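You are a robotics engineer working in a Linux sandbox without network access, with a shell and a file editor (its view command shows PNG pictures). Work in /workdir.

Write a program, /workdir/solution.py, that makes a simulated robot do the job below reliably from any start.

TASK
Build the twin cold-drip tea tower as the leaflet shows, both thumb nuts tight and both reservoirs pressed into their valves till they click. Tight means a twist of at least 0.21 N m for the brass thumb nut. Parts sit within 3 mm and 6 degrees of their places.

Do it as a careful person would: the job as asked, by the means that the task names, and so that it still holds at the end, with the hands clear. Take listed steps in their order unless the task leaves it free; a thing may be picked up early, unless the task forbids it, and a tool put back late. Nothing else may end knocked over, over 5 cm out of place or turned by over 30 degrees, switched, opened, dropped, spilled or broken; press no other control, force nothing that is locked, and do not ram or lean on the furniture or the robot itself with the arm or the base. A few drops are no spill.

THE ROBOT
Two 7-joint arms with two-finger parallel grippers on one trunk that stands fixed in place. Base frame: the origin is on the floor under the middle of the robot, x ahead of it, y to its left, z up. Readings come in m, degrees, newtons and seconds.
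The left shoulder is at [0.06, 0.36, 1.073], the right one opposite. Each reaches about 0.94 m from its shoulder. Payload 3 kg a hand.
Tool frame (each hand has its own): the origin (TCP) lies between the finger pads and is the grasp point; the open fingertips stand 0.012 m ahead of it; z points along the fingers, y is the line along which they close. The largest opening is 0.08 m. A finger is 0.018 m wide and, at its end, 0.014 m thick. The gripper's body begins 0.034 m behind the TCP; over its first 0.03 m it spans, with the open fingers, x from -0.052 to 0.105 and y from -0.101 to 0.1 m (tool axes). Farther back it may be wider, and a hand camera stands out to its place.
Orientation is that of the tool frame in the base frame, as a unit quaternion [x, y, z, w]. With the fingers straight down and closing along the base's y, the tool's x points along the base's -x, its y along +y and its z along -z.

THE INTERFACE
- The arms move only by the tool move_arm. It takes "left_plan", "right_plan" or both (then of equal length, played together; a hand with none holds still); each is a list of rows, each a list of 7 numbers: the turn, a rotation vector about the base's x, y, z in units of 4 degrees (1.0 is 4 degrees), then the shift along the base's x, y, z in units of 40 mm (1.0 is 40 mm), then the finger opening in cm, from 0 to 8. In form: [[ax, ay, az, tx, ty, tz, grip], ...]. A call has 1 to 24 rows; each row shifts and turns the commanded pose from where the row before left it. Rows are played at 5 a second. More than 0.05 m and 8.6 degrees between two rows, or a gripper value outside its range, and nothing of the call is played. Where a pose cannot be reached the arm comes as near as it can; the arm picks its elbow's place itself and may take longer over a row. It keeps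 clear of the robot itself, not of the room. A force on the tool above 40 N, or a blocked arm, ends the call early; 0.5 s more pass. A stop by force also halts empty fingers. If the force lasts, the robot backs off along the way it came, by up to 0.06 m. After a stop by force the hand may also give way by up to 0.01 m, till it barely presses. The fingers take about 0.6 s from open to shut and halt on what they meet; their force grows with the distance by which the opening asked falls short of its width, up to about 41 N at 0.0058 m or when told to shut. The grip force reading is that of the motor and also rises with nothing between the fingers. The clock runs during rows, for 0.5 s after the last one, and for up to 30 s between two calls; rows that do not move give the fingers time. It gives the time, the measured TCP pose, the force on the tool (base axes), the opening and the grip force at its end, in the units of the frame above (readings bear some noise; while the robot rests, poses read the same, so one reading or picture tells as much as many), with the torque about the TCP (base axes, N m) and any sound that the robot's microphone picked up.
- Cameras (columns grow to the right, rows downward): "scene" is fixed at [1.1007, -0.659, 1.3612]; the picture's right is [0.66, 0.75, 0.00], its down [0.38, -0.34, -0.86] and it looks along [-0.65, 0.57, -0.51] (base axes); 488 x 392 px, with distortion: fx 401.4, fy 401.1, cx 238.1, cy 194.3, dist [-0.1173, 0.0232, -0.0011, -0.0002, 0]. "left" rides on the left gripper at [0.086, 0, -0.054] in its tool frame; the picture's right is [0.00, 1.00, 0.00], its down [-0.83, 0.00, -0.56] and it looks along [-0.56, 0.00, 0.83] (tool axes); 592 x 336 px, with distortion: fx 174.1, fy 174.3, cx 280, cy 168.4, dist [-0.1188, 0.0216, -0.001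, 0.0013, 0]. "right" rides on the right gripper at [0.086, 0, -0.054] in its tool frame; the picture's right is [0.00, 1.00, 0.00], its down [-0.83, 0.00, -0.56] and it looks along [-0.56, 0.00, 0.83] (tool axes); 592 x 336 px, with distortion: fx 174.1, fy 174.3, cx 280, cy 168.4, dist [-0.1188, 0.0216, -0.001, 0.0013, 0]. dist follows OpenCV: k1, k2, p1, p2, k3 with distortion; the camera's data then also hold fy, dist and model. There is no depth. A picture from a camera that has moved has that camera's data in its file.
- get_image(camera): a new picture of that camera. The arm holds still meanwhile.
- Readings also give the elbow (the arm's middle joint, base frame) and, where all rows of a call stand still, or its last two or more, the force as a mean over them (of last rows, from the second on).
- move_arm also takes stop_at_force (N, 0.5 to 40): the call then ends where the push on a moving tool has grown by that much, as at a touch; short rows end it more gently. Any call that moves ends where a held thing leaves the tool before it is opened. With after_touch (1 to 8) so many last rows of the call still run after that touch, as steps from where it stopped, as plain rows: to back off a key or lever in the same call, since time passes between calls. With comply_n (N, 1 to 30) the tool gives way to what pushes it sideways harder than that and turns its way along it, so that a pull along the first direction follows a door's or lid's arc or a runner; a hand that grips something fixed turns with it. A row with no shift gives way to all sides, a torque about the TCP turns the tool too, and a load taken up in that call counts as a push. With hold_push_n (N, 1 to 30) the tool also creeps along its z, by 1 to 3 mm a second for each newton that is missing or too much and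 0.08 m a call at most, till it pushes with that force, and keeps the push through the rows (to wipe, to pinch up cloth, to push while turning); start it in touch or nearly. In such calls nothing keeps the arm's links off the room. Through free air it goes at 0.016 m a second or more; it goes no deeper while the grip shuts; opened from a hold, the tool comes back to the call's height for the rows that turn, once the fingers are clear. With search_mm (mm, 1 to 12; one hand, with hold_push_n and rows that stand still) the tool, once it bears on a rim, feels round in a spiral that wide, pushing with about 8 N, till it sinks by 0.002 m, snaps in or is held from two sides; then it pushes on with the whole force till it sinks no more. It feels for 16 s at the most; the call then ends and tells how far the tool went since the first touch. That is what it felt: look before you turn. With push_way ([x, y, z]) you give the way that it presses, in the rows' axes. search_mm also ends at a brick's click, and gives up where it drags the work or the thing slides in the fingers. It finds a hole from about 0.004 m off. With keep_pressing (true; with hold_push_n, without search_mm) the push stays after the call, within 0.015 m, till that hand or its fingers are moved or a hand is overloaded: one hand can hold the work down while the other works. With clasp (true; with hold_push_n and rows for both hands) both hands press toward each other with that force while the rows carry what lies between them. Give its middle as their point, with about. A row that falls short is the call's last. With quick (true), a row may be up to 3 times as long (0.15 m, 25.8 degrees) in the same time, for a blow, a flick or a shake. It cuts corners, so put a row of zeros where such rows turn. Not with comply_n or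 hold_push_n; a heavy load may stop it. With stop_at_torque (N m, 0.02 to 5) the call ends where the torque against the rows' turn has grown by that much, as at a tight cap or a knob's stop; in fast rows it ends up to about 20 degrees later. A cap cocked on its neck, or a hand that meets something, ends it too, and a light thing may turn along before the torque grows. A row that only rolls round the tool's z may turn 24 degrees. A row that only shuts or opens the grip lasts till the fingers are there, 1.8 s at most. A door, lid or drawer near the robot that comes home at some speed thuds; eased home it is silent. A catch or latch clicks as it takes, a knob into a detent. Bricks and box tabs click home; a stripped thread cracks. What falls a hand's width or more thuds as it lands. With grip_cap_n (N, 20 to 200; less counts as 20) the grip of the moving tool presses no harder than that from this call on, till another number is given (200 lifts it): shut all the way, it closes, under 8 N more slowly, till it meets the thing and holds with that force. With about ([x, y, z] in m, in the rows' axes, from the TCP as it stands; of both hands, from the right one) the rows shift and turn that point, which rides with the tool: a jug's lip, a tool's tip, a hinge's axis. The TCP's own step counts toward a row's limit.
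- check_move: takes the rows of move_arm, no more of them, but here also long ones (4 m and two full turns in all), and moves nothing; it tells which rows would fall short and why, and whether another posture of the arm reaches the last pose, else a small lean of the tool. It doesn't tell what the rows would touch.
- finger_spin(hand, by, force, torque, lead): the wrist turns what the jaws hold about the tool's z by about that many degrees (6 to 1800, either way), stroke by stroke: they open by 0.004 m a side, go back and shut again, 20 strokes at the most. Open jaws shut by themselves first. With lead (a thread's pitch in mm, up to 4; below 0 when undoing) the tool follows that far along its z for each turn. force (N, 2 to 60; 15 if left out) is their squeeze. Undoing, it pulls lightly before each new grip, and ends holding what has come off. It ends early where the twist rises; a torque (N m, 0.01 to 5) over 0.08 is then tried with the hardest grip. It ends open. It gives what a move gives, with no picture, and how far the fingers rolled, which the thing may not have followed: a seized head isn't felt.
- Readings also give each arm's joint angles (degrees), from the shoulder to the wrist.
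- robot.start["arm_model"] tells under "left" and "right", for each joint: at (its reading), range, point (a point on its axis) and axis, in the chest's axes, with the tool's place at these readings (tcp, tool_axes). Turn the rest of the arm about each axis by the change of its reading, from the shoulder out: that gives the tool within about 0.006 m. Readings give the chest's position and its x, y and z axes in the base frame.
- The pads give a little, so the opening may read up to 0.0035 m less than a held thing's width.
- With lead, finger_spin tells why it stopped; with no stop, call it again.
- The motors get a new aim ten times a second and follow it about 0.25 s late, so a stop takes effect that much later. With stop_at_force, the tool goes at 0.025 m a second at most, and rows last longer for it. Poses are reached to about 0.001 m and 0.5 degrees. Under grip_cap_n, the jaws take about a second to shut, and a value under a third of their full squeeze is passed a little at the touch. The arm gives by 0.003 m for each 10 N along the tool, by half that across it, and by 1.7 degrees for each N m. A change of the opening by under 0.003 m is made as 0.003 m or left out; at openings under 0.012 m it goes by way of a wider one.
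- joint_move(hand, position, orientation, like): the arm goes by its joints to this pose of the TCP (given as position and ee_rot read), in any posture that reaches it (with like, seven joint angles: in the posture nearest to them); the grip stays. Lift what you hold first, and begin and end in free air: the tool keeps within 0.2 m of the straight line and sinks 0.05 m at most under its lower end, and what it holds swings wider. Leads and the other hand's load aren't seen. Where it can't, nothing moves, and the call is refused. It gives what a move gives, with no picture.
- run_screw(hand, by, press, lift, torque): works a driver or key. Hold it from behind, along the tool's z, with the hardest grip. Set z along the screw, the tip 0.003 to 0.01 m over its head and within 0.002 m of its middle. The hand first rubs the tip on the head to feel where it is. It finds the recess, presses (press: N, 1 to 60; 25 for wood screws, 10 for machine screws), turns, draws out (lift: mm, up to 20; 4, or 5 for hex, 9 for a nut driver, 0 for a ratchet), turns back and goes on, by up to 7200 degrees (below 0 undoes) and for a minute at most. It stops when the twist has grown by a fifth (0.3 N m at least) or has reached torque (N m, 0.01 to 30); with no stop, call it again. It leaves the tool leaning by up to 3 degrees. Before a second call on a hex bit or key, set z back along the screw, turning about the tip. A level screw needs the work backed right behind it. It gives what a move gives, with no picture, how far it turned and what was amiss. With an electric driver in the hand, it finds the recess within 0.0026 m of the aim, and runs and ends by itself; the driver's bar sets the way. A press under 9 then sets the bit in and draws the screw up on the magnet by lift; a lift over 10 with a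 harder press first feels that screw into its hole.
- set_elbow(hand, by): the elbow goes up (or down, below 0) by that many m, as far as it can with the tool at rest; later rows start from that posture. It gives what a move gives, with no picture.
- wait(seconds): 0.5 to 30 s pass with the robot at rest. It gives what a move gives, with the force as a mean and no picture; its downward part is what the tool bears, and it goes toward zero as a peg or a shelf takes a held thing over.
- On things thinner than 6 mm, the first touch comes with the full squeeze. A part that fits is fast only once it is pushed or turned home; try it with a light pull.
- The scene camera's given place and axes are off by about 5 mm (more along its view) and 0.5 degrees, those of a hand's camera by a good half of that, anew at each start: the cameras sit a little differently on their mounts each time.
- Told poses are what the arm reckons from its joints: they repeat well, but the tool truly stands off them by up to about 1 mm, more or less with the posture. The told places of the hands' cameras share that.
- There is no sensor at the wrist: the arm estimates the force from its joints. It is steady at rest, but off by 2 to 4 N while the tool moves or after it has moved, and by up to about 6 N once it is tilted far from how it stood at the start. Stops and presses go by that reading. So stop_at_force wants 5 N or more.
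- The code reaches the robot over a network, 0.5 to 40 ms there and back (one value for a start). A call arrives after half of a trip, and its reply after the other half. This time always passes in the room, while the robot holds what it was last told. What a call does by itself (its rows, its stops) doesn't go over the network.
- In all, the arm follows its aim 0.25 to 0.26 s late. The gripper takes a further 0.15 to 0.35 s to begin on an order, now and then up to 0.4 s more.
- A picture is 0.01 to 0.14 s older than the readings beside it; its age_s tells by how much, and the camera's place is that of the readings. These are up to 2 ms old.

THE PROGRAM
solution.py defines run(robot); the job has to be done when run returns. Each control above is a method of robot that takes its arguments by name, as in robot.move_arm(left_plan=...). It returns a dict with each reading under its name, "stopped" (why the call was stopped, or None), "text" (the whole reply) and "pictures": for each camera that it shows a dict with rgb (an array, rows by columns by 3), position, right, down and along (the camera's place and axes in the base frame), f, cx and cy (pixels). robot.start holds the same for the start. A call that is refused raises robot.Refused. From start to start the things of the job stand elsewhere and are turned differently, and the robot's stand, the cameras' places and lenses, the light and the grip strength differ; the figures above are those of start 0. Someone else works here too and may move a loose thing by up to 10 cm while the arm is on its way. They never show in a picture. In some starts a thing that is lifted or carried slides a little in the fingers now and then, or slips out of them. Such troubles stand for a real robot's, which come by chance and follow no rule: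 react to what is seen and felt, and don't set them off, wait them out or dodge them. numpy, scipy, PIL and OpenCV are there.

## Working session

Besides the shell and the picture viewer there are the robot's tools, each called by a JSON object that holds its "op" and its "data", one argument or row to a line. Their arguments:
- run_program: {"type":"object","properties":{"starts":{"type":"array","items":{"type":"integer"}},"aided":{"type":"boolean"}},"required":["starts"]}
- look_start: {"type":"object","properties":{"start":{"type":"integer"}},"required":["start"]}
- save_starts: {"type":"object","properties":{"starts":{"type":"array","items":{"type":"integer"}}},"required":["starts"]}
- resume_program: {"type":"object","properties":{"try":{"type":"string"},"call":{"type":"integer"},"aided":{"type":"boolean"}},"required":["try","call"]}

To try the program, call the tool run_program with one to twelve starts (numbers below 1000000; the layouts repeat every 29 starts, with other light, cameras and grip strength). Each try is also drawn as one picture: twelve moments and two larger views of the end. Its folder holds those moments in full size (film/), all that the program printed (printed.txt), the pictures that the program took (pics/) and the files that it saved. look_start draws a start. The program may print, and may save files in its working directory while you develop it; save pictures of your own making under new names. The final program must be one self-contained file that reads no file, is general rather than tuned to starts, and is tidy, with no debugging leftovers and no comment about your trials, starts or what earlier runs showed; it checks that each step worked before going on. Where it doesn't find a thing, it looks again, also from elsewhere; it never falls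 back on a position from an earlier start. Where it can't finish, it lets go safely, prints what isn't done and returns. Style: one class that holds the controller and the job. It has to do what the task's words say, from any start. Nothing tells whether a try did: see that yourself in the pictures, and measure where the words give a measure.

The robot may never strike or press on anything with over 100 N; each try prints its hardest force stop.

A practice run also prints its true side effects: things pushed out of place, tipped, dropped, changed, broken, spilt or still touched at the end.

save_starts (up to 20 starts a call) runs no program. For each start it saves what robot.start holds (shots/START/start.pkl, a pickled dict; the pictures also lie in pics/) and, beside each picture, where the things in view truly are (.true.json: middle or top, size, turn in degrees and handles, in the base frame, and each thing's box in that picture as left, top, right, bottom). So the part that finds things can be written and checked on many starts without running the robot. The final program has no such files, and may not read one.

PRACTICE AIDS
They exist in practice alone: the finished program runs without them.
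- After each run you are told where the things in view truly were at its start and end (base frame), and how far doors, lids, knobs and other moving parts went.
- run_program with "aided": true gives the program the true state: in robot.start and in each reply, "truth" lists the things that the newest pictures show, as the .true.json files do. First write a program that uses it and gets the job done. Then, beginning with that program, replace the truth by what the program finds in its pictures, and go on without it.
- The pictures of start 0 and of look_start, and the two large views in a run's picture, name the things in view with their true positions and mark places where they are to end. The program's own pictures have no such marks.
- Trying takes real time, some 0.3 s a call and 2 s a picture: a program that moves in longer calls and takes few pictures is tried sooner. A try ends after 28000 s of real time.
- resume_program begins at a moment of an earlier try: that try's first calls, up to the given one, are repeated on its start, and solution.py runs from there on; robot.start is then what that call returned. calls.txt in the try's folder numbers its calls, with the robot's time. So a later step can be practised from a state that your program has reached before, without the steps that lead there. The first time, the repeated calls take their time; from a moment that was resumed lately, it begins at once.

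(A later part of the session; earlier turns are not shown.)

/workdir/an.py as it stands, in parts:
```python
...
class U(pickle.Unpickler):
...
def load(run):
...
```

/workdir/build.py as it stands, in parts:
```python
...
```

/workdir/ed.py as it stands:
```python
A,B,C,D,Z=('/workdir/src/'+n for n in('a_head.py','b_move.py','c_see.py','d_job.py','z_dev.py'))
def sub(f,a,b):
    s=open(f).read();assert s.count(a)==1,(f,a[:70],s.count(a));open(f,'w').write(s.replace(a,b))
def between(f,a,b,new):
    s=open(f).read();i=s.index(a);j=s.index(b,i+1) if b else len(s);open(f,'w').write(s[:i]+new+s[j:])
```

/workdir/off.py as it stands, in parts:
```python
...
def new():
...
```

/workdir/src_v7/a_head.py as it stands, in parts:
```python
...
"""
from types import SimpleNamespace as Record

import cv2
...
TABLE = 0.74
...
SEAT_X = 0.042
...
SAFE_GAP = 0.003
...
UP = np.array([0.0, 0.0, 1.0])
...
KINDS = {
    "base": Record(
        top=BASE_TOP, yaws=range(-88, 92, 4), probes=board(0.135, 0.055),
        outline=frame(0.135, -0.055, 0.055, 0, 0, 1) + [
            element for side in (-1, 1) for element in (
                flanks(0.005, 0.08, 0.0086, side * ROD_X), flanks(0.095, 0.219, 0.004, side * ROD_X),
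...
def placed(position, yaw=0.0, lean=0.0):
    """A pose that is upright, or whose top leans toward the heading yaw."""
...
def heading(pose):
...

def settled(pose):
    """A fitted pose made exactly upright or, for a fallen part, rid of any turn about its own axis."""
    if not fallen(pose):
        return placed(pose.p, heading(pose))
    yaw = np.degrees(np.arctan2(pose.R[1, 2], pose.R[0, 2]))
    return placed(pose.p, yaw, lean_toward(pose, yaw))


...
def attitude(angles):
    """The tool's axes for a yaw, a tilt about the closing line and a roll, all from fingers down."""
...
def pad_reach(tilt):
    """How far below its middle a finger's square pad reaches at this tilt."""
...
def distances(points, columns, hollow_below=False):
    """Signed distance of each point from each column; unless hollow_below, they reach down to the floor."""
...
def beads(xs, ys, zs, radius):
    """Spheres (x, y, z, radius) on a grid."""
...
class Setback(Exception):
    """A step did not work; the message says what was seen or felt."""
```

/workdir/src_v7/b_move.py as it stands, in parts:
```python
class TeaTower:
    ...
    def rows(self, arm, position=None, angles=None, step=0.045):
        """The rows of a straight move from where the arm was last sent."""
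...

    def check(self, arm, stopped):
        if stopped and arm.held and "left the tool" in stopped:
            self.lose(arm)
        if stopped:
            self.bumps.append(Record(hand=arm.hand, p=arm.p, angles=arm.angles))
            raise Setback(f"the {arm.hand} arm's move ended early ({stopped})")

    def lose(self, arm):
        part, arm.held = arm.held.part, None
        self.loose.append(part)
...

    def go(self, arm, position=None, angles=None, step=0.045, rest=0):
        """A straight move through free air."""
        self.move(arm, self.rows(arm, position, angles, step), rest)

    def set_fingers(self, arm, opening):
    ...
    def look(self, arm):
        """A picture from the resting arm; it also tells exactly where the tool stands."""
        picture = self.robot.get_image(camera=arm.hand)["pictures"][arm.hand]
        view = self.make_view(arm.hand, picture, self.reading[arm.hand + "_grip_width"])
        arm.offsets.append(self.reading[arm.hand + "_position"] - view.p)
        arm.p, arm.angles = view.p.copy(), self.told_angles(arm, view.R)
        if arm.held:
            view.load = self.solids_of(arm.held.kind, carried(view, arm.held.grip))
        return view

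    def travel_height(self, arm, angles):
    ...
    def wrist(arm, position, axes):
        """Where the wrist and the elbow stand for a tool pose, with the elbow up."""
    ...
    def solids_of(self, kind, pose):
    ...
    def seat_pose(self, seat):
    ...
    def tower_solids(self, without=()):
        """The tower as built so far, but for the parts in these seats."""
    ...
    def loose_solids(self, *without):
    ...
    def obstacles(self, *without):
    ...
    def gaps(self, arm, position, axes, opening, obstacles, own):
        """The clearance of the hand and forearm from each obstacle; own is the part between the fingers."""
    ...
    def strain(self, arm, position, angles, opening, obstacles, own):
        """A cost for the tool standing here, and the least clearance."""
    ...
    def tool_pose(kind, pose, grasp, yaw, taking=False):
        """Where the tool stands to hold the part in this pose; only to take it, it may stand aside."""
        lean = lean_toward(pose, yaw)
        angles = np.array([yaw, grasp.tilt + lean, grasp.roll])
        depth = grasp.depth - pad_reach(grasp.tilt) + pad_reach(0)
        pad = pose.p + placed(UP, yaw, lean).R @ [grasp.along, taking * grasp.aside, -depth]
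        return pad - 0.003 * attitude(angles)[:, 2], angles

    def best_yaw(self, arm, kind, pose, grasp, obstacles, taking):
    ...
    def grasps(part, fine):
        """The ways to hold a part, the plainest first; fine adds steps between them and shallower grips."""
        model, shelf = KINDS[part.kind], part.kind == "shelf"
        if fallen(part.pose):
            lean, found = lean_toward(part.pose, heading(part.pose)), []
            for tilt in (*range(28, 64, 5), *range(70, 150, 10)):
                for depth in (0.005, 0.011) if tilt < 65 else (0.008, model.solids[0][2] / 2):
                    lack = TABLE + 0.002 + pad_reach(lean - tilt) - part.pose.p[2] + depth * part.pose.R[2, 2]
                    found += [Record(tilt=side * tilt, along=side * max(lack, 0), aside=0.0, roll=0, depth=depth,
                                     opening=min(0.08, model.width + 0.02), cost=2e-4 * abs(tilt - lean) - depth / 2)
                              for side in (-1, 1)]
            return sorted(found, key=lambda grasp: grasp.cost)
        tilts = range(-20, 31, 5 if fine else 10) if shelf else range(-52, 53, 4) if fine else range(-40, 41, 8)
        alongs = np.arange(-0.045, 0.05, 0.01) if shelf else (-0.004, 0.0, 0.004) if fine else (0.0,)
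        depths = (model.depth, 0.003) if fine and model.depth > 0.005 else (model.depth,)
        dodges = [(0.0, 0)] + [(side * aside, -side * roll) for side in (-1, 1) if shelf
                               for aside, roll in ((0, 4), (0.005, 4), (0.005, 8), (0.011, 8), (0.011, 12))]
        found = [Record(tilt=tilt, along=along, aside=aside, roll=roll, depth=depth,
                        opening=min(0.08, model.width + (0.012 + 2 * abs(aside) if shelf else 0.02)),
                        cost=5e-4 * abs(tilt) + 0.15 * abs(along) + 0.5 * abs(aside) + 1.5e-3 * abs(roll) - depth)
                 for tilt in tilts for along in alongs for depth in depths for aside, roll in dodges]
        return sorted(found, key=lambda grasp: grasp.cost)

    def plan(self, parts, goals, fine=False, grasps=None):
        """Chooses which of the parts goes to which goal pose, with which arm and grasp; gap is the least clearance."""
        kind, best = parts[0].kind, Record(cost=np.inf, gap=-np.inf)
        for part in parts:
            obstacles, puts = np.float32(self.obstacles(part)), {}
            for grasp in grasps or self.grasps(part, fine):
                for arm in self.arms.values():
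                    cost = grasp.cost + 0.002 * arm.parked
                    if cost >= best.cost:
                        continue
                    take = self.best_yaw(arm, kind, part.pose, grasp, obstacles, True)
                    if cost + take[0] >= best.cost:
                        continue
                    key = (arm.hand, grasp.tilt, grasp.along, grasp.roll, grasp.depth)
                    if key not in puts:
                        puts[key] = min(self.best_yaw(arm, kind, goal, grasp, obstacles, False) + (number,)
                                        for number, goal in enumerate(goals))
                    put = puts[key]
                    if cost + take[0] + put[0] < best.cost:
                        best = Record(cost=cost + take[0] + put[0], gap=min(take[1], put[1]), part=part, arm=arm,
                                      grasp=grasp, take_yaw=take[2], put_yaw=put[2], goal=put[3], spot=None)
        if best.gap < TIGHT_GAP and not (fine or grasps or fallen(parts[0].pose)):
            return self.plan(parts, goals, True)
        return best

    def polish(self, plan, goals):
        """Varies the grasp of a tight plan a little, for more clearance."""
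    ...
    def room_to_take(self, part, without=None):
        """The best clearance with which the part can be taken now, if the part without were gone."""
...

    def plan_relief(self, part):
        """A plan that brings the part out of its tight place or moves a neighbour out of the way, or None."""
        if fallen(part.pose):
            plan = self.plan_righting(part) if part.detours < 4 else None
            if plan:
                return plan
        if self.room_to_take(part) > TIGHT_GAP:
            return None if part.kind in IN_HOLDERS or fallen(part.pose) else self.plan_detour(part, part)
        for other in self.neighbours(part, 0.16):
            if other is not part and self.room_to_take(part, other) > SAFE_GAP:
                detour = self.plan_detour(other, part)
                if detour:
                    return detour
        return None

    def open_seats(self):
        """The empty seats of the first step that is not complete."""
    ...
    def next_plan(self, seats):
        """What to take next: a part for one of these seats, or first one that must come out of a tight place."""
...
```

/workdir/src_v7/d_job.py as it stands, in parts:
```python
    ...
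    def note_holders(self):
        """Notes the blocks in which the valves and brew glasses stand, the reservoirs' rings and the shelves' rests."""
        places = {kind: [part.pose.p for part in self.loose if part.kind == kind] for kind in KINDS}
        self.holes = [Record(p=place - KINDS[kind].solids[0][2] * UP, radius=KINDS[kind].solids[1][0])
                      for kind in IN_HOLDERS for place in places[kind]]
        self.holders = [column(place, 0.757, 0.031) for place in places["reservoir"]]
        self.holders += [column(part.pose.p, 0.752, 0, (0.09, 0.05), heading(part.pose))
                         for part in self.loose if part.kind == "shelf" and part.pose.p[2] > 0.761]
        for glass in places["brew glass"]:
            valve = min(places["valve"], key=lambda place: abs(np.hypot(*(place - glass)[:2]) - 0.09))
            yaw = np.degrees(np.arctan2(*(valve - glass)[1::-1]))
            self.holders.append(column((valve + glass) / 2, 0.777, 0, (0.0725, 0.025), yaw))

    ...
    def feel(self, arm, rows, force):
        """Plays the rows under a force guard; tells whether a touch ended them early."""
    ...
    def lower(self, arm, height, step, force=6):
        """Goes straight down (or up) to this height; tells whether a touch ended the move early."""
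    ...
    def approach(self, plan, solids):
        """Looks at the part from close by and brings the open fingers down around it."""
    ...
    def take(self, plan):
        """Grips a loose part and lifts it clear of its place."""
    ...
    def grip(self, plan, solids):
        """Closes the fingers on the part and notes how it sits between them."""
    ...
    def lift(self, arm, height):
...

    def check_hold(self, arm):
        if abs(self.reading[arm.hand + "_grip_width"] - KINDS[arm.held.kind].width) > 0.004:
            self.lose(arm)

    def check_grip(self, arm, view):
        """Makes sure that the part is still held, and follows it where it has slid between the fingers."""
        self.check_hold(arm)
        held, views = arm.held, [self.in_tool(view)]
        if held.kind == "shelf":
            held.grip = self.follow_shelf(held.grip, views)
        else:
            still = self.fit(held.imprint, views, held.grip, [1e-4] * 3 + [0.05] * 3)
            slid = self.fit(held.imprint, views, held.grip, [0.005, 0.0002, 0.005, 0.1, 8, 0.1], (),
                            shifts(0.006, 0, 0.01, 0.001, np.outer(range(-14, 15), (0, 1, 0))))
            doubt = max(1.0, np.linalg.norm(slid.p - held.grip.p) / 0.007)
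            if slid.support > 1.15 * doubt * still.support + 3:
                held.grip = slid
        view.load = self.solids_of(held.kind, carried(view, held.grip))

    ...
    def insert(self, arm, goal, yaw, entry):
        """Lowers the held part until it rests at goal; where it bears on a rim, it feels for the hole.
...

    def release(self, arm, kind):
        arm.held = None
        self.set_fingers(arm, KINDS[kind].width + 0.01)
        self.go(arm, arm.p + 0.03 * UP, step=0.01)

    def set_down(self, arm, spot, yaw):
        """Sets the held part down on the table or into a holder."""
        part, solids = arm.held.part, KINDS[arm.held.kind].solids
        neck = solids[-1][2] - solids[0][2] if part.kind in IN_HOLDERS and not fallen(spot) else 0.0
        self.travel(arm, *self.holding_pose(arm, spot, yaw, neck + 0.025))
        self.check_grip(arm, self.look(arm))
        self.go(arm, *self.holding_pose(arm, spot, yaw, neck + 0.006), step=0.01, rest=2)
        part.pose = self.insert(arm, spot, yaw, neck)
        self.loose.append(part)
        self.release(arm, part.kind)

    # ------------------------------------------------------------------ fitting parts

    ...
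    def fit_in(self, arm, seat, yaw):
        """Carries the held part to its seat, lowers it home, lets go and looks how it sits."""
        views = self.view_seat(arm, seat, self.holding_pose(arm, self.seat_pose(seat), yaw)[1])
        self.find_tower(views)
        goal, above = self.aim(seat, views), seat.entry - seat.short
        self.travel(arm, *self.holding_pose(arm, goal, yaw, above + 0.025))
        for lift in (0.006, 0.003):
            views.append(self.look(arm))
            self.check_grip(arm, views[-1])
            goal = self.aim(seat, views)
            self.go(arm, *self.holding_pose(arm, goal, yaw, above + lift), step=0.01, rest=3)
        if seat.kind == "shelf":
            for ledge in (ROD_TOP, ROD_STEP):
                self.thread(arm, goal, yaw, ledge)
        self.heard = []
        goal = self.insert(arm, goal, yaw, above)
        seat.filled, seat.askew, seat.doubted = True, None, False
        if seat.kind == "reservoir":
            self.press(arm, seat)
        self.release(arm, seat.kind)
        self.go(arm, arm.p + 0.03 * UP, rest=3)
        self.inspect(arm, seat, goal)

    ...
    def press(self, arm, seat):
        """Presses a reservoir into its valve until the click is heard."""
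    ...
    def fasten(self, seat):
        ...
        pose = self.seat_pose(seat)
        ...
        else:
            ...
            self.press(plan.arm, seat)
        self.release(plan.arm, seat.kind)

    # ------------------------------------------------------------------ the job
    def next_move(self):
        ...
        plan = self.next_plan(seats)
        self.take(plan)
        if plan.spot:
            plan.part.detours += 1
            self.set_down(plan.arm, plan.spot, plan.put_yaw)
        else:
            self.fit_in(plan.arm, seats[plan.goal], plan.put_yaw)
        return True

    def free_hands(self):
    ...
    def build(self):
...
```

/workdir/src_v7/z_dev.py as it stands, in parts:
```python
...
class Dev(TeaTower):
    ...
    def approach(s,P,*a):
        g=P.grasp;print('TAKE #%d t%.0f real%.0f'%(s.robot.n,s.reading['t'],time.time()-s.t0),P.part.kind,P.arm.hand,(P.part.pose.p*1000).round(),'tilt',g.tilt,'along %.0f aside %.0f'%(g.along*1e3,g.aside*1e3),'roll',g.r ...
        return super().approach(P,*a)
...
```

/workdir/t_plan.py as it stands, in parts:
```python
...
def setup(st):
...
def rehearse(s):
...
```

```bash
cd /workdir; export OMP_NUM_THREADS=1; cat > /tmp/f2.py <<'EOF'
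import sys;sys.path.insert(0,'/workdir')
from t_plan import *
s=setup(7)
far=max((p for p in s.loose if p.kind=='shelf'),key=lambda p:p.pose.p[0])
for x in s.seats: x.filled=x.step<5
s.loose=[p for p in s.loose if p.kind in('nut','valve','reservoir','lid') or p is far]
goal=s.seat_pose([x for x in s.seats if x.step==5][0]);ob=np.float32(s.obstacles(far))
print([(p.kind,(p.pose.p[:2]*1e3).round()) for p in s.loose],s.arms['left'].shoulder,s.arms['right'].shoulder)
for h,yaw,al,tl,rl in (('right',heading(far.pose),(-0.045,-0.065,-0.085,-0.105,-0.118),(0,-15,-25,-35,-45),(0,4,-4)),('left',heading(far.pose),(-0.11,-0.045,0,0.045),(-20,0,20),(0,-4,-8,-10,-12))):
  arm=s.arms[h]
  for along in al:
    for tilt in tl:
      line=''
      for roll in rl:
        g=Record(tilt=tilt,along=along,aside=0,roll=roll,depth=0.003,opening=0.064)
        p,a=s.tool_pose('shelf',far.pose,g,yaw,True);w=s.wrist(arm,p,attitude(a))
        line+=' | r%3d st%.3f sk%5.2f fo%5.2f g%5.1f'%(roll,w.stretch,w.forearm@w.left,w.forearm@w.out,1e3*s.gaps(arm,p,attitude(a),0.064,ob,s.solids_of('shelf',far.pose)).min())
      print(h,'a%4.0f t%3d'%(along*1e3,tilt),line)
EOF
python /tmp/f2.py; python - <<'EOF'
import pickle
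print(pickle.load(open('/workdir/shots/0/start.pkl','rb'))['arm_model']['left']['range'])
EOF
```

```text
[('shelf', array([854.,  96.])), ('nut', array([ 574., -190.])), ('nut', array([ 810., -188.])), ('valve', array([710.,  59.])), ('valve', array([429.,  67.])), ('reservoir', array([307., -89.])), ('reservoir', array([ 712., -105.])), ('lid', array([329.,  67.])), ('lid', array([390., 190.]))] [0.06 0.36 1.07] [ 0.06 -0.36  1.07]
right a -45 t  0  | r  0 st0.800 sk 0.00 fo 0.94 g-35.4 | r  4 st0.809 sk-0.01 fo 0.96 g-33.5 | r -4 st0.792 sk 0.01 fo 0.92 g-40.0
right a -45 t-15  | r  0 st0.764 sk-0.03 fo 0.84 g-49.3 | r  4 st0.772 sk-0.04 fo 0.87 g-43.7 | r -4 st0.757 sk-0.02 fo 0.80 g-48.3
right a -45 t-25  | r  0 st0.746 sk-0.05 fo 0.75 g-44.5 | r  4 st0.753 sk-0.06 fo 0.80 g-33.7 | r -4 st0.739 sk-0.04 fo 0.71 g-53.3
right a -45 t-35  | r  0 st0.732 sk-0.09 fo 0.67 g-36.5 | r  4 st0.739 sk-0.09 fo 0.72 g-33.6 | r -4 st0.726 sk-0.08 fo 0.61 g-40.9
right a -45 t-45  | r  0 st0.723 sk-0.13 fo 0.60 g-32.0 | r  4 st0.729 sk-0.13 fo 0.67 g-36.9 | r -4 st0.718 sk-0.14 fo 0.49 g-33.7
right a -65 t  0  | r  0 st0.785 sk-0.00 fo 0.94 g-45.8 | r  4 st0.794 sk-0.01 fo 0.95 g-35.4 | r -4 st0.776 sk 0.01 fo 0.92 g-52.6
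right a -65 t-15  | r  0 st0.749 sk-0.03 fo 0.84 g-39.2 | r  4 st0.758 sk-0.04 fo 0.87 g-30.7 | r -4 st0.742 sk-0.02 fo 0.80 g-50.4
right a -65 t-25  | r  0 st0.731 sk-0.05 fo 0.75 g-34.1 | r  4 st0.739 sk-0.06 fo 0.80 g-30.0 | r -4 st0.724 sk-0.05 fo 0.71 g-38.9
right a -65 t-35  | r  0 st0.718 sk-0.10 fo 0.63 g-27.5 | r  4 st0.725 sk-0.09 fo 0.73 g-32.2 | r -4 st0.712 sk-0.11 fo 0.52 g-29.8
right a -65 t-45  | r  0 st0.709 sk-0.18 fo 0.52 g-37.0 | r  4 st0.715 sk-0.17 fo 0.62 g-37.1 | r -4 st0.704 sk-0.19 fo 0.42 g-35.4
right a -85 t  0  | r  0 st0.770 sk 0.00 fo 0.94 g-46.2 | r  4 st0.779 sk-0.01 fo 0.95 g-37.6 | r -4 st0.761 sk 0.01 fo 0.92 g-50.2
right a -85 t-15  | r  0 st0.735 sk-0.03 fo 0.84 g-32.7 | r  4 st0.743 sk-0.04 fo 0.87 g-24.8 | r -4 st0.727 sk-0.02 fo 0.80 g-40.2
right a -85 t-25  | r  0 st0.717 sk-0.07 fo 0.71 g-22.3 | r  4 st0.725 sk-0.06 fo 0.80 g-29.8 | r -4 st0.710 sk-0.07 fo 0.60 g-27.3
right a -85 t-35  | r  0 st0.704 sk-0.14 fo 0.55 g-35.8 | r  4 st0.711 sk-0.13 fo 0.65 g-38.0 | r -4 st0.698 sk-0.14 fo 0.46 g-31.0
right a -85 t-45  | r  0 st0.696 sk-0.22 fo 0.49 g-47.7 | r  4 st0.702 sk-0.20 fo 0.58 g-38.3 | r -4 st0.690 sk-0.22 fo 0.39 g-43.0
right a-105 t  0  | r  0 st0.755 sk-0.00 fo 0.94 g-34.9 | r  4 st0.764 sk-0.01 fo 0.95 g-30.2 | r -4 st0.746 sk 0.01 fo 0.92 g-46.9
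right a-105 t-15  | r  0 st0.720 sk-0.03 fo 0.84 g-20.4 | r  4 st0.729 sk-0.04 fo 0.87 g-27.7 | r -4 st0.712 sk-0.03 fo 0.72 g-24.5
right a-105 t-25  | r  0 st0.703 sk-0.09 fo 0.63 g-34.1 | r  4 st0.711 sk-0.09 fo 0.72 g-37.1 | r -4 st0.696 sk-0.09 fo 0.54 g-30.5
right a-105 t-35  | r  0 st0.690 sk-0.16 fo 0.51 g-49.4 | r  4 st0.698 sk-0.16 fo 0.60 g-45.2 | r -4 st0.684 sk-0.16 fo 0.42 g-38.8
right a-105 t-45  | r  0 st0.683 sk-0.24 fo 0.47 g-47.2 | r  4 st0.689 sk-0.23 fo 0.56 g-32.6 | r -4 st0.677 sk-0.25 fo 0.37 g-55.7
right a-118 t  0  | r  0 st0.745 sk 0.00 fo 0.94 g-34.2 | r  4 st0.755 sk-0.01 fo 0.95 g-22.3 | r -4 st0.736 sk 0.01 fo 0.92 g-44.2
right a-118 t-15  | r  0 st0.711 sk-0.04 fo 0.76 g-26.1 | r  4 st0.720 sk-0.04 fo 0.87 g-30.8 | r -4 st0.703 sk-0.04 fo 0.67 g-23.0
right a-118 t-25  | r  0 st0.694 sk-0.10 fo 0.60 g-42.7 | r  4 st0.702 sk-0.10 fo 0.68 g-44.5 | r -4 st0.687 sk-0.09 fo 0.51 g-35.2
right a-118 t-35  | r  0 st0.682 sk-0.17 fo 0.49 g-57.9 | r  4 st0.689 sk-0.17 fo 0.58 g-44.2 | r -4 st0.675 sk-0.17 fo 0.40 g-44.3
right a-118 t-45  | r  0 st0.674 sk-0.25 fo 0.46 g-39.2 | r  4 st0.681 sk-0.25 fo 0.55 g-25.7 | r -4 st0.669 sk-0.26 fo 0.37 g-49.3
left a-110 t-20  | r  0 st0.763 sk-0.05 fo 0.95 g-50.0 | r -4 st0.749 sk-0.06 fo 0.93 g-43.3 | r -8 st0.736 sk-0.06 fo 0.90 g-57.4 | r-10 st0.730 sk-0.06 fo 0.88 g-63.4 | r-12 st0.724 sk-0.06 fo 0.86 g-63.2
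left a-110 t  0  | r  0 st0.755 sk 0.00 fo 0.94 g-19.1 | r -4 st0.742 sk-0.00 fo 0.90 g-18.6 | r -8 st0.729 sk-0.00 fo 0.87 g-23.5 | r-10 st0.724 sk-0.00 fo 0.84 g-25.9 | r-12 st0.718 sk-0.00 fo 0.79 g-27.2
left a-110 t 20  | r  0 st0.756 sk 0.05 fo 0.94 g  0.2 | r -4 st0.743 sk 0.06 fo 0.91 g -3.8 | r -8 st0.730 sk 0.06 fo 0.88 g -7.1 | r-10 st0.724 sk 0.06 fo 0.86 g -9.1 | r-12 st0.719 sk 0.07 fo 0.81 g-10.7
left a -45 t-20  | r  0 st0.757 sk-0.05 fo 0.95 g-19.2 | r -4 st0.743 sk-0.06 fo 0.92 g-13.5 | r -8 st0.731 sk-0.06 fo 0.88 g-16.1 | r-10 st0.725 sk-0.06 fo 0.86 g-15.8 | r-12 st0.719 sk-0.07 fo 0.83 g-14.1
left a -45 t  0  | r  0 st0.755 sk-0.00 fo 0.94 g 13.5 | r -4 st0.741 sk 0.00 fo 0.90 g  6.5 | r -8 st0.729 sk 0.00 fo 0.87 g -0.5 | r-10 st0.723 sk 0.00 fo 0.84 g -3.8 | r-12 st0.717 sk 0.00 fo 0.78 g -6.4
left a -45 t 20  | r  0 st0.761 sk 0.05 fo 0.95 g 22.3 | r -4 st0.747 sk 0.06 fo 0.93 g 16.2 | r -8 st0.734 sk 0.06 fo 0.89 g  9.9 | r-10 st0.728 sk 0.06 fo 0.87 g  6.9 | r-12 st0.722 sk 0.06 fo 0.85 g  4.2
left a   0 t-20  | r  0 st0.756 sk-0.05 fo 0.94 g 10.0 | r -4 st0.742 sk-0.06 fo 0.91 g  9.9 | r -8 st0.730 sk-0.06 fo 0.87 g  9.4 | r-10 st0.724 sk-0.06 fo 0.85 g  9.1 | r-12 st0.718 sk-0.07 fo 0.80 g  8.7
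left a   0 t  0  | r  0 st0.757 sk-0.00 fo 0.94 g 34.0 | r -4 st0.744 sk 0.00 fo 0.90 g 32.5 | r -8 st0.731 sk 0.00 fo 0.87 g 30.7 | r-10 st0.725 sk 0.00 fo 0.84 g 29.8 | r-12 st0.720 sk 0.00 fo 0.82 g 28.8
left a   0 t 20  | r  0 st0.767 sk 0.05 fo 0.96 g 22.3 | r -4 st0.753 sk 0.06 fo 0.93 g 21.4 | r -8 st0.740 sk 0.06 fo 0.90 g 20.3 | r-10 st0.734 sk 0.06 fo 0.89 g 19.7 | r-12 st0.728 sk 0.06 fo 0.87 g 19.0
left a  45 t-20  | r  0 st0.757 sk-0.05 fo 0.93 g 10.0 | r -4 st0.744 sk-0.06 fo 0.90 g  9.9 | r -8 st0.732 sk-0.06 fo 0.86 g  9.4 | r-10 st0.726 sk-0.06 fo 0.84 g  9.1 | r-12 st0.720 sk-0.06 fo 0.81 g  8.7
left a  45 t  0  | r  0 st0.762 sk-0.00 fo 0.94 g 34.0 | r -4 st0.749 sk 0.00 fo 0.91 g 32.5 | r -8 st0.736 sk 0.00 fo 0.87 g 30.7 | r-10 st0.730 sk 0.00 fo 0.85 g 29.8 | r-12 st0.725 sk 0.01 fo 0.82 g 28.8
left a  45 t 20  | r  0 st0.775 sk 0.05 fo 0.96 g 22.3 | r -4 st0.762 sk 0.06 fo 0.94 g 21.4 | r -8 st0.749 sk 0.06 fo 0.91 g 20.3 | r-10 st0.743 sk 0.06 fo 0.90 g 19.7 | r-12 st0.737 sk 0.06 fo 0.88 g 19.0
[[-164.0, 164.0], [-99.0, 99.0], [-164.0, 164.0], [6.0, 174.0], [-164.0, 164.0], [-33.0, 179.0], [-209.0, 119.0]]
```

```bash
cd /workdir; export OMP_NUM_THREADS=1; cat > /tmp/e6.py <<'EOF'
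import sys;sys.path.insert(0,'/workdir')
from ed import *
sub(A,'''from types import SimpleNamespace as Record
''','''from itertools import product
from types import SimpleNamespace as Record
''')
sub(A,'''def settled(pose):''','''def on_rests(shelf):
    """Whether a loose shelf lies on its rests rather than flat on the table."""
    return shelf.pose.p[2] > KINDS["shelf"].top - 0.006


def settled(pose):''')
sub(D,'''part.kind == "shelf" and part.pose.p[2] > 0.761]''','''part.kind == "shelf" and on_rests(part)]''')
between(B,'''    def check(self, arm, stopped):''','''    def go(self''','''    def check(self, arm, stopped):
        if stopped and arm.held and "left the tool" in stopped:
            self.set_fingers(arm, 0)
            self.check_hold(arm)
        if stopped:
            self.bumps.append(Record(hand=arm.hand, p=arm.p, angles=arm.angles))
            raise Setback(f"the {arm.hand} arm's move ended early ({stopped})")

''')
between(D,'''    def check_hold(self, arm):''','''    def check_grip(''','''    def check_hold(self, arm):
        part = arm.held.part
        if abs(self.reading[arm.hand + "_grip_width"] - KINDS[part.kind].width) > 0.004:
            arm.held = None
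            self.loose.append(part)
            raise Setback(f"the {part.kind} slipped out of the fingers")

''')
sub(D,'''    def release(self, arm, kind):
        arm.held = None
        self.set_fingers(arm, KINDS[kind].width + 0.01)
''','''    def release(self, arm, width):
        arm.held = None
        self.set_fingers(arm, width + 0.01)
''')
sub(D,'''        self.release(arm, part.kind)

''','''        self.release(arm, KINDS[part.kind].width)

    def drag(self, plan):
        """Dips the fingertips into a shelf's two holes and draws it along the table."""
        arm, part, way = plan.arm, plan.part, plan.spot.p - plan.part.pose.p
        self.approach(plan, self.tower_solids() + self.loose_solids(part))
        start = arm.p
        self.feel(arm, self.rows(arm, start + way, step=0.005), 12)
        part.pose.p += arm.p - start
        self.go(arm, arm.p + 0.03 * UP, step=0.01)

''')
sub(D,'''        seat.filled, seat.askew, seat.doubted = True, None, False
        if seat.kind == "reservoir":
            self.press(arm, seat)
        self.release(arm, seat.kind)
''','''        arm.held, seat.filled, seat.askew, seat.doubted = None, True, None, False
        if seat.kind == "reservoir":
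            self.press(arm, seat)
        self.release(arm, KINDS[seat.kind].width)
''')
sub(D,'''        self.release(plan.arm, seat.kind)
''','''        self.release(plan.arm, KINDS[seat.kind].width)
''')
sub(D,'''        self.take(plan)
        if plan.spot:
            plan.part.detours += 1
            self.set_down(plan.arm, plan.spot, plan.put_yaw)
        else:
            self.fit_in(plan.arm, seats[plan.goal], plan.put_yaw)
        return True
''','''        if plan.dragged:
            plan.part.detours += 1
            self.drag(plan)
        elif plan.spot:
            self.take(plan)
            plan.part.detours += 1
            self.set_down(plan.arm, plan.spot, plan.put_yaw)
        else:
            self.take(plan)
            self.fit_in(plan.arm, seats[plan.goal], plan.put_yaw)
        return True
''')
sub(D,'''            if arm.held:
                self.lower(arm, TABLE + 0.014, 0.003)
                self.release(arm, arm.held.kind)
''','''            arm.held = None
            width = self.set_fingers(arm, 0) if arm.opening == 0 else 0.0
            if width > 0.002:
                self.lower(arm, TABLE + 0.014, 0.003)
                self.release(arm, width)
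''')
sub(B,'''        return pad - 0.003 * attitude(angles)[:, 2], angles
''','''        dip = pad_reach(angles[1]) + (grasp.opening / 2 + 0.014) * abs(np.sin(np.radians(grasp.roll)))
        pad[2] = max(pad[2], TABLE + 0.001 + dip)
        return pad - 0.003 * attitude(angles)[:, 2], angles
''')
sub(B,'''                               for aside, roll in ((0, 4), (0.005, 4), (0.005, 8), (0.011, 8), (0.011, 12))]
''','''                               for aside, roll in ((0, 4), (0.005, 4), (0.005, 8), (0.011, 8), (0.011, 12))
                               if roll <= 4 or on_rests(part)]
''')
sub(B,'''part=part, arm=arm,
                                      grasp=grasp, take_yaw=take[2], put_yaw=put[2], goal=put[3], spot=None)
''','''part=part, arm=arm,
                                      grasp=grasp, take_yaw=take[2], put_yaw=put[2], goal=put[3], spot=None,
                                      dragged=False)
''')
sub(B,'''    def plan_relief(self, part):''','''    def plan_drag(self, part):
        """A plan that draws a shelf sideways along the table to where it can be taken, or None."""
        home, obstacles = part.pose, np.float32(self.obstacles(part))
        for length, tilt, quarter, arm in product((0.06, 0.04, 0.08), (-22, 22), (-90, 90), self.arms.values()):
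            hook = Record(tilt=tilt, along=0.0, aside=0.0, roll=0, depth=-0.005, opening=2 * SEAT_X - 0.014)
            yaw = (heading(home) + quarter + 180) % 360 - 180
            spot = placed(home.p + np.sign(tilt) * length * placed(UP, yaw).R[:, 0], heading(home))
            gap = min(self.strain(arm, *self.tool_pose("shelf", pose, hook, yaw), hook.opening, obstacles, [])[1]
                      for pose in (home, spot))
            swept = beads(np.linspace(-0.13, 0.13, 27), np.linspace(-0.026, 0.026, 5), [-0.013], 0)[:, :3] @ home.R.T
            room = distances(swept + np.linspace(home.p, spot.p, 4)[:, None], obstacles).min()
            part.pose = spot
            good = min(gap, room) > SAFE_GAP / 2 and self.room_to_take(part) > SAFE_GAP
            part.pose = home
            if good:
                return Record(gap=gap, part=part, arm=arm, grasp=hook, take_yaw=yaw, spot=spot, dragged=True)
        return None

    def plan_relief(self, part):''')
sub(B,'''                if detour:
                    return detour
        return None
''','''                if detour:
                    return detour
        return self.plan_drag(part) if part.kind == "shelf" and not on_rests(part) and part.detours < 3 else None
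''')
sub(Z,"%(P.take_yaw,P.put_yaw)","%(P.take_yaw,getattr(P,'put_yaw',0))")
EOF
python /tmp/e6.py; grep -n 'lose(\|release(' src/*.py; cat > /tmp/f3.py <<'EOF'
import sys;sys.path.insert(0,'/workdir')
from t_plan import *
from an import U
for f in ('029_start65/state_094.pkl','029_start73/state_095.pkl'):
    s=new();s.__dict__.update(U(open('/workdir/runs/'+f,'rb')).load()['vars'])
    far=max((p for p in s.loose if p.kind=='shelf'),key=lambda p:p.pose.p[0])
    t0=time.time();P=s.plan_drag(far);print(P and (P.arm.hand,P.gap,P.grasp,P.take_yaw,P.spot.p),time.time()-t0)
    print(rehearse(s),time.time()-t0)
EOF
python /tmp/f3.py
```

```text
src/d_job.py:345:    def release(self, arm, width):
src/d_job.py:359:        self.release(arm, KINDS[part.kind].width)
src/d_job.py:443:        self.release(arm, KINDS[seat.kind].width)
src/d_job.py:539:        self.release(plan.arm, KINDS[seat.kind].width)
src/d_job.py:580:                self.release(arm, width)
('left', np.float64(0.02175590932369232), namespace(tilt=-22, along=0.0, aside=0.0, roll=0, depth=-0.005, opening=0.07), np.float64(-23.152279267446346), array([0.81, 0.11, 0.75])) 0.9997959136962891
 shel:l,t10,a15,s-5,r4 shallow,g5 [@5 shel:l,t-22,g22 [848.  94.]->[812. 109.]] shel:l,t0,a5,s0,r4,g31 nut:r,t-8,g7 nut:r,t-8,g7 17.676055908203125
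('left', np.float64(0.007785141244530678), namespace(tilt=22, along=0.0, aside=0.0, roll=0, depth=-0.005, opening=0.07), np.float64(-170.18429916400768), array([0.81, 0.09, 0.75])) 0.8078722953796387
 shel:l,t0,a25,s0,r0,g4 shel:l,t-10,a-45,s-5,r4,g24 nut:r,t-8,g7 13.726744413375854
```

```bash
cd /workdir; sed -i 's/product((0.06, 0.04, 0.08), (-22, 22), (-90, 90), self.arms.values())/product((0.06, 0.045, 0.03), (-22, 22), (-90, 90), self.arms.values())/' src/b_move.py; cat > ex_drag.py <<'EOF'
def experiment(d,tag):
    far=max((p for p in d.loose if p.kind=='shelf'),key=lambda p:p.pose.p[0])
    P=d.plan_drag(far);d.drag(P);print('DRAGGED',far.pose.p*1e3,d.reading['left_wrist_force'])
    seats=d.open_seats();goals=[d.seat_pose(x) for x in seats]
    P=d.polish(d.plan([far],goals),goals);print('gap',P.gap)
    if P.gap<0:
        P=d.plan_drag(far);d.drag(P);print('DRAGGED',far.pose.p*1e3)
        P=d.polish(d.plan([far],goals),goals)
    d.take(P);d.fit_in(P.arm,seats[0],P.put_yaw)
EOF
python build.py runs/029_start65/state_094.pkl ex_drag.py
```

```text
(no output)
```

{"op": "resume_program", "data": {
  "try": "029_start65",
  "call": 94,
  "aided": true
}}

```text
start 65: the program ran to its end; ended at 227 s after 65 calls; force stops 0; side effects: none; picture: runs/030_start65/film.png
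truly, at the start (base frame, m): tower base middle [0.518, -0.054, 0.865], turned -3.0 degrees; tower shelf middle [0.848, 0.095, 0.747], turned -113.0 degrees; glass beaker middle [0.316, -0.196, 0.773], turned -139.0 degrees; amber brew glass middle [0.513, 0.057, 0.791], turned -6.0 degrees; white filter middle [0.496, -0.186, 0.772], turned 173.0 degrees; brass spacer middle [0.693, -0.016, 0.786], turned 8.0 degrees; black drip valve middle [0.423, 0.066, 0.77], turned -6.0 degrees; wooden lid middle [0.324, 0.067, 0.754], turned 38.0 degrees; tower shelf middle [0.576, 0.253, 0.759], turned -3.0 degrees; glass beaker middle [0.788, -0.094, 0.773], turned 87.0 degrees; amber brew glass middle [0.615, 0.065, 0.791], turned -4.0 degrees; white filter middle [0.651, -0.206, 0.772], turned -53.0 degrees; brass spacer middle [0.741, -0.023, 0.786], turned -15.0 degrees; black drip valve middle [0.704, 0.058, 0.77], turned -4.0 degrees; wooden lid middle [0.384, 0.189, 0.754], turned 1.0 degrees; brass thumb nut middle [0.804, -0.19, 0.748], turned 30.0 degrees
truly, at the end (base frame, m): tower base middle [0.518, -0.054, 0.865], turned -3.0 degrees; tower shelf middle [0.518, -0.054, 0.859], turned -3.0 degrees; glass beaker middle [0.476, -0.052, 0.794], turned -159.0 degrees; amber brew glass middle [0.513, 0.057, 0.791], turned -6.0 degrees; white filter middle [0.496, -0.186, 0.772], turned 173.0 degrees; brass spacer middle [0.693, -0.016, 0.786], turned 8.0 degrees; black drip valve middle [0.423, 0.066, 0.77], turned -6.0 degrees; wooden lid middle [0.324, 0.067, 0.754], turned 38.0 degrees; tower shelf middle [0.576, 0.253, 0.759], turned -3.0 degrees; glass beaker middle [0.56, -0.055, 0.794], turned 83.0 degrees; amber brew glass middle [0.615, 0.065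, 0.791], turned -4.0 degrees; white filter middle [0.651, -0.206, 0.772], turned -53.0 degrees; brass spacer middle [0.741, -0.023, 0.786], turned -15.0 degrees; black drip valve middle [0.704, 0.058, 0.77], turned -4.0 degrees; wooden lid middle [0.384, 0.189, 0.754], turned 1.0 degrees; brass thumb nut middle [0.804, -0.19, 0.748], turned 30.0 degrees
.01  0.   -0.  ] q1.00 n207
     approach.locate #118 p [811.7 109.2 754.6] d [0.1 0.  0.3] [-0.05 -0.01 -0.04] q0.99 n452
     is_there     #118 p [811.7 109.2 754.6] d [ 0. -0. -0.] [-0.02  0.01 -0.02] q0.98 n243
   lower #120 786.2->756.2 at 755.6  F [0.0, 1.0, 0.7] M [-0.07, -0.07, 0.19] w63.9
     is_there     #121 p [811.8 108.9 754.7] d [ 0.1 -0.4  0.1] [-0.04  0.02  0.  ] q0.98 n223
   fingers 0.0 -> 52.2 gf 32.3
     grip         #123 p [25.   0.9  1.1] d [-0.3  0.9  0.1] [-0.18 -0.09 -0.17] q0.97 n209
   lower #124 755.6->790.6 at 791.2  F [-1.4, 0.0, -1.8] M [0.0, -0.2, 0.04] w52.2
 FIT #124 shelf 0.0
   !SLID #129 [25.2  0.5  1.6] tilt 2.5 w51.9 true-belief [0.3 0.6 0. ] tilt 2
   grip #132 [25.1  0.5  1.7] tilt 2.2 w51.9 true-belief [0.2 0.7 0.1] tilt 2
   grip #134 [25.1  0.6  1.7] tilt 2.6 w51.9 true-belief [ 0.1  0.7 -0.4] tilt 2
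   grip #137 [25.1  0.5  1.7] tilt 2.3 w51.9 true-belief [-0.4  0.2 -0.5] tilt 2
     find_tower   #137 p [517.9 -54.8 766. ] d [-0.4  0.9  0. ] [-0.    0.   -0.01] q0.85 n75
     aim          #137 p [518.  -54.8 990. ] d [0. 0. 0.] [-0.    0.03  0.01] q0.90 n119
   grip #140 [25.1  0.6  1.7] tilt 0.3 w51.9 true-belief [ 0.2  0.5 -0.7] tilt 0
     aim          #140 p [518.  -54.8 990. ] d [0. 0. 0.] [-0.    0.03  0.01] q0.90 n119
   grip #142 [25.1  0.6  1.7] tilt 0.4 w51.9 true-belief [-0.3  0.2 -0.6] tilt 1
     aim          #142 p [518.  -54.8 990. ] d [0. 0. 0.] [-0.    0.03  0.01] q0.90 n119
   thread #144 rows 2 z 1008.6  F [-1.8, 0.6, -2.0] M [-0.12, -0.3, 0.32]
   thread #145 rows 24 z 1001.2  F [-2.6, 0.7, -1.5] M [-0.14, -0.34, 0.09]
   grip #146 [25.1  0.6  1.8] tilt 0.3 w51.9 true-belief [0.3 0.7 0. ] tilt 0
   thread #147 rows 1 z 1001.3  F [-2.6, 0.7, -1.5] M [-0.14, -0.35, 0.09]
   thread #148 rows 5 z 992.4  F [-1.7, 0.5, -3.0] M [-0.08, -0.35, 0.31]
   thread #149 rows 24 z 985.1  F [-2.3, -0.4, -1.1] M [0.11, -0.41, 0.2]
   grip #150 [25.1  0.6  1.8] tilt 0.1 w51.9 true-belief [-0.1  0.6 -0.1] tilt 0
   thread #151 rows 1 z 985.2  F [-2.3, -0.6, -0.9] M [0.12, -0.4, 0.23]
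   home 868.2
   lower #153 985.0->961.0 at 959.8  F [-2.3, 0.7, -2.5] M [-0.02, -0.43, 0.29] w51.9
   lower #154 961.0->874.2 at 873.9  F [-1.7, 0.3, 0.3] M [-0.01, -0.13, 0.39] w51.9
   lower #155 874.2->856.2 at 868.8 TOUCH F [-2.3, 0.1, -0.3] M [-0.05, -0.36, 0.31] w51.9
   fingers 62.0 -> 61.9 gf 0.2
     inspect      #159 p [517.9 -54.8 866.7] d [-0.   0.   0.2] [ 0.01  0.   -0.28] q0.87 n199
END #159 t227 real192 filled 3
```

```bash
cd /workdir; head -20 runs/030_start65/printed.txt | cut -c1-200; python build.py runs/029_start65/state_262.pkl STOP=5
```

```text
TAKE #94 t131 real1 shelf left [848.  94. 753.] tilt -22 along 0 aside 0 roll 0 yaws -23 0 gap 18.9 spot [807. 111. 753.]
   untwist #97 right [20.4, -29.2, -24.4, 129.2, -11.8, 77.8, 1.0] -> [-5.1, -26.3, -3.8, 129.3, -1.8, 76.7, -8.2] [-0.006, -0.3591, 1.3931]
     approach.locate #103 p [848.   93.8 754.6] d [-0.4  0.1  1.3] [0.07 0.01 0.01] q0.99 n255
     is_there     #103 p [848.   93.8 754.6] d [ 0.  0. -0.] [ 0.02 -0.   -0.02] q0.99 n255
     approach.locate #105 p [848.   93.7 754.4] d [ 0.  -0.1 -0.3] [ 0.03 -0.06 -0.01] q0.97 n537
     is_there     #105 p [847.9  93.7 754.5] d [-0.2  0.   0.1] [ 0.05 -0.01 -0.01] q0.98 n291
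   lower #107 794.9->764.9 at 765.1  F [-1.5, 0.2, 0.7] M [0.1, -0.12, 0.24] w70.0
     is_there     #108 p [848.1  94.1 755. ] d [0.1 0.4 0.6] [ 0.08 -0.02 -0.03] q0.87 n178
DRAGGED [806.67 111.41 754.37] [-1.1, -0.4, -1.3]
gap 0.018440475463867186
TAKE #110 t153 real35 shelf left [807. 111. 754.] tilt 0 along 25 aside 0 roll 4 yaws -113 -3 gap 18.4 
   untwist #114 left [10.4, 49.8, 19.2, 50.4, -14.9, 78.0, -88.0] -> [16.3, 48.6, 7.6, 50.7, -5.8, 77.1, -90.8] [0.3361, 0.2679, 1.22]
     approach.locate #116 p [811.6 109.2 754.3] d [ 4.9 -2.2 -0.1] [-0.06  0.01  0.03] q1.00 n208
     is_there     #116 p [811.6 109.2 754.4] d [-0.  0.  0.] [-0.01  0.   -0.  ] q1.00 n207
     approach.locate #118 p [811.7 109.2 754.6] d [0.1 0.  0.3] [-0.05 -0.01 -0.04] q0.99 n452
     is_there     #118 p [811.7 109.2 754.6] d [ 0. -0. -0.] [-0.02  0.01 -0.02] q0.98 n243
   lower #120 786.2->756.2 at 755.6  F [0.0, 1.0, 0.7] M [-0.07, -0.07, 0.19] w63.9
     is_there     #121 p [811.8 108.9 754.7] d [ 0.1 -0.4  0.1] [-0.04  0.02  0.  ] q0.98 n223
   fingers 0.0 -> 52.2 gf 32.3
     grip         #123 p [25.   0.9  1.1] d [-0.3  0.9  0.1] [-0.18 -0.09 -0.17] q0.97 n209
```

{"op": "resume_program", "data": {
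  "try": "029_start65",
  "call": 262,
  "aided": true
}}

```text
start 65: the program ran to its end; ended at 431 s after 34 calls; force stops 0; side effects: none; picture: runs/031_start65/film.png
truly, at the start (base frame, m): tower base middle [0.518, -0.054, 0.865], turned -3.0 degrees; tower shelf middle [0.848, 0.095, 0.747], turned -113.0 degrees; glass beaker middle [0.316, -0.196, 0.773], turned -139.0 degrees; amber brew glass middle [0.513, 0.057, 0.791], turned -6.0 degrees; white filter middle [0.496, -0.186, 0.772], turned 173.0 degrees; brass spacer middle [0.693, -0.016, 0.786], turned 8.0 degrees; black drip valve middle [0.423, 0.066, 0.77], turned -6.0 degrees; wooden lid middle [0.324, 0.067, 0.754], turned 38.0 degrees; tower shelf middle [0.576, 0.253, 0.759], turned -3.0 degrees; glass beaker middle [0.788, -0.094, 0.773], turned 87.0 degrees; amber brew glass middle [0.615, 0.065, 0.791], turned -4.0 degrees; white filter middle [0.651, -0.206, 0.772], turned -53.0 degrees; brass spacer middle [0.741, -0.023, 0.786], turned -15.0 degrees; black drip valve middle [0.704, 0.058, 0.77], turned -4.0 degrees; wooden lid middle [0.384, 0.189, 0.754], turned 1.0 degrees; brass thumb nut middle [0.804, -0.19, 0.748], turned 30.0 degrees
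truly, at the end (base frame, m): tower base middle [0.518, -0.054, 0.865], turned -3.0 degrees; tower shelf middle [0.848, 0.095, 0.747], turned -113.0 degrees; glass beaker middle [0.476, -0.052, 0.794], turned -159.0 degrees; amber brew glass middle [0.561, -0.057, 0.882], turned 17.0 degrees; white filter middle [0.496, -0.186, 0.772], turned 173.0 degrees; brass spacer middle [0.693, -0.016, 0.786], turned 8.0 degrees; black drip valve middle [0.423, 0.066, 0.77], turned -6.0 degrees; wooden lid middle [0.324, 0.067, 0.754], turned 38.0 degrees; tower shelf middle [0.519, -0.054, 0.859], turned -3.0 degrees; glass beaker middle [0.56, -0.055, 0.794], turned 83.0 degrees; amber brew glass middle [0.477, -0.053, 0.882], turned 3.0 degrees; white filter middle [0.651, -0.206, 0.772], turned -53.0 degrees; brass spacer middle [0.741, -0.023, 0.786], turned -15.0 degrees; black drip valve middle [0.704, 0.058, 0.77], turned -4.0 degrees; wooden lid middle [0.384, 0.189, 0.754], turned 1.0 degrees; brass thumb nut middle [0.804, -0.19, 0.748], turned 30.0 degrees
_there     #266 p [512.8  56.8 832. ] d [-0.   0.1  0.3] [ 0.02 -0.01 -0.  ] q0.75 n116
     approach.locate #268 p [512.7  56.8 832.2] d [-0.1  0.1  0.5] [0.02 0.01 0.  ] q0.81 n340
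     is_there     #268 p [512.6  57.  832.4] d [-0.1  0.2  0.2] [0.01 0.02 0.  ] q0.84 n226
   lower #270 855.2->825.2 at 825.4  F [-0.5, 1.2, -0.2] M [-0.11, -0.27, 0.28] w74.5
     is_there     #271 p [512.8  57.1 832.4] d [0.2 0.3 0.2] [-0.01 -0.01 -0.  ] q0.79 n246
   fingers 0.0 -> 53.7 gf 33.0
     grip         #273 p [-0.   0.6 -7. ] d [ 0.2  0.6 -0. ] [-0.03  0.03  0.  ] q0.79 n186
   lower #274 825.2->860.2 at 860.5  F [-1.6, 1.3, -2.2] M [-0.06, -0.39, 0.07] w53.7
 FIT #274 brew glass 0.042
     check_grip   #278 p [-0.   0.6 -7. ] d [-0.  0.  0.] [-0.01 -0.01 -0.  ] q0.72 n158
     check_grip   #278 p [-0.2  0.6 -7. ] d [-0.2  0.1  0.1] [-0.01 -0.11 -0.  ] q0.72 n161
   grip #278 [-0.   0.6 -7. ] tilt 0.3 w53.7 true-belief [-0.2  0.2  0.1] tilt 0
     find_tower   #278 p [518.3 -55.  765.5] d [ 0.4  0.2 -0.5] [ 0.    0.01 -0.1 ] q0.90 n239
     aim          #278 p [517.8 -54.9 866.3] d [-0.5  0.1 -0.2] [0.  0.  0.2] q0.96 n126
     check_grip   #281 p [-0.1  0.6 -7. ] d [-0.  0.  0.] [-0.01 -0.01  0.  ] q0.73 n162
     check_grip   #281 p [-0.3  0.6 -6.9] d [-0.3  0.1  0.2] [-0.02 -0.13 -0.  ] q0.75 n167
   grip #281 [-0.   0.6 -7. ] tilt 0.2 w53.7 true-belief [0.4 0.5 0.3] tilt 0
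     aim          #281 p [518.1 -55.1 866.3] d [-0.1 -0.1 -0.2] [ 0.   -0.04  0.29] q0.88 n230
     check_grip   #283 p [-0.   0.6 -7. ] d [ 0.  0. -0.] [-0.  0. -0.] q0.80 n175
     check_grip   #283 p [ 0.1  0.6 -7.1] d [ 0.1  0.1 -0.1] [-0.01  0.03 -0.  ] q0.81 n178
   grip #283 [-0.   0.6 -7. ] tilt 0.2 w53.7 true-belief [-0.2  0.8  0.2] tilt 0
     aim          #283 p [518.  -55.  866.4] d [-0.2 -0.  -0.1] [ 0.01 -0.04  0.3 ] q0.88 n317
   home 916.0
   lower #286 945.0->921.0 at 919.6  F [-1.4, 0.4, -1.1] M [-0.03, -0.15, 0.24] w53.7
   lower #287 921.0->904.0 at 916.4 TOUCH F [-1.3, -0.1, 0.3] M [0.01, -0.27, 0.37] w53.7
   fingers 64.0 -> 63.8 gf 0.1
     inspect      #291 p [560.8 -57.1 923.5] d [ 0.8 -0.3  0.5] [ 0.01  0.01 -0.  ] q0.72 n177
Not done: a filter is not fitted; a filter is not fitted; a spacer is not fitted; a spacer is not fitted; a shelf is not fitted; a nut is not fitted; a nut is not fitted; a valve is not fitted; a valve is not fitted; a reservoir is not fitted; a reservoir is not fitted; a lid is not fitted; a lid is not fitted.
END #296 t431 real104 filled 5
```

```bash
cd /workdir; cat > ex_back.py <<'EOF'
def experiment(d,tag):
    P=d.next_plan(d.open_seats());d.grip(P,d.tower_solids()+d.loose_solids(P.part));d.lift(P.arm,0.006)
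    try: d.check(P.arm,'the held thing left the tool')
    except Setback as e: print('Setback:',e)
    d.build()
EOF
python build.py runs/029_start65/state_262.pkl STOP=5 ex_back.py
```

```text
(no output)
```

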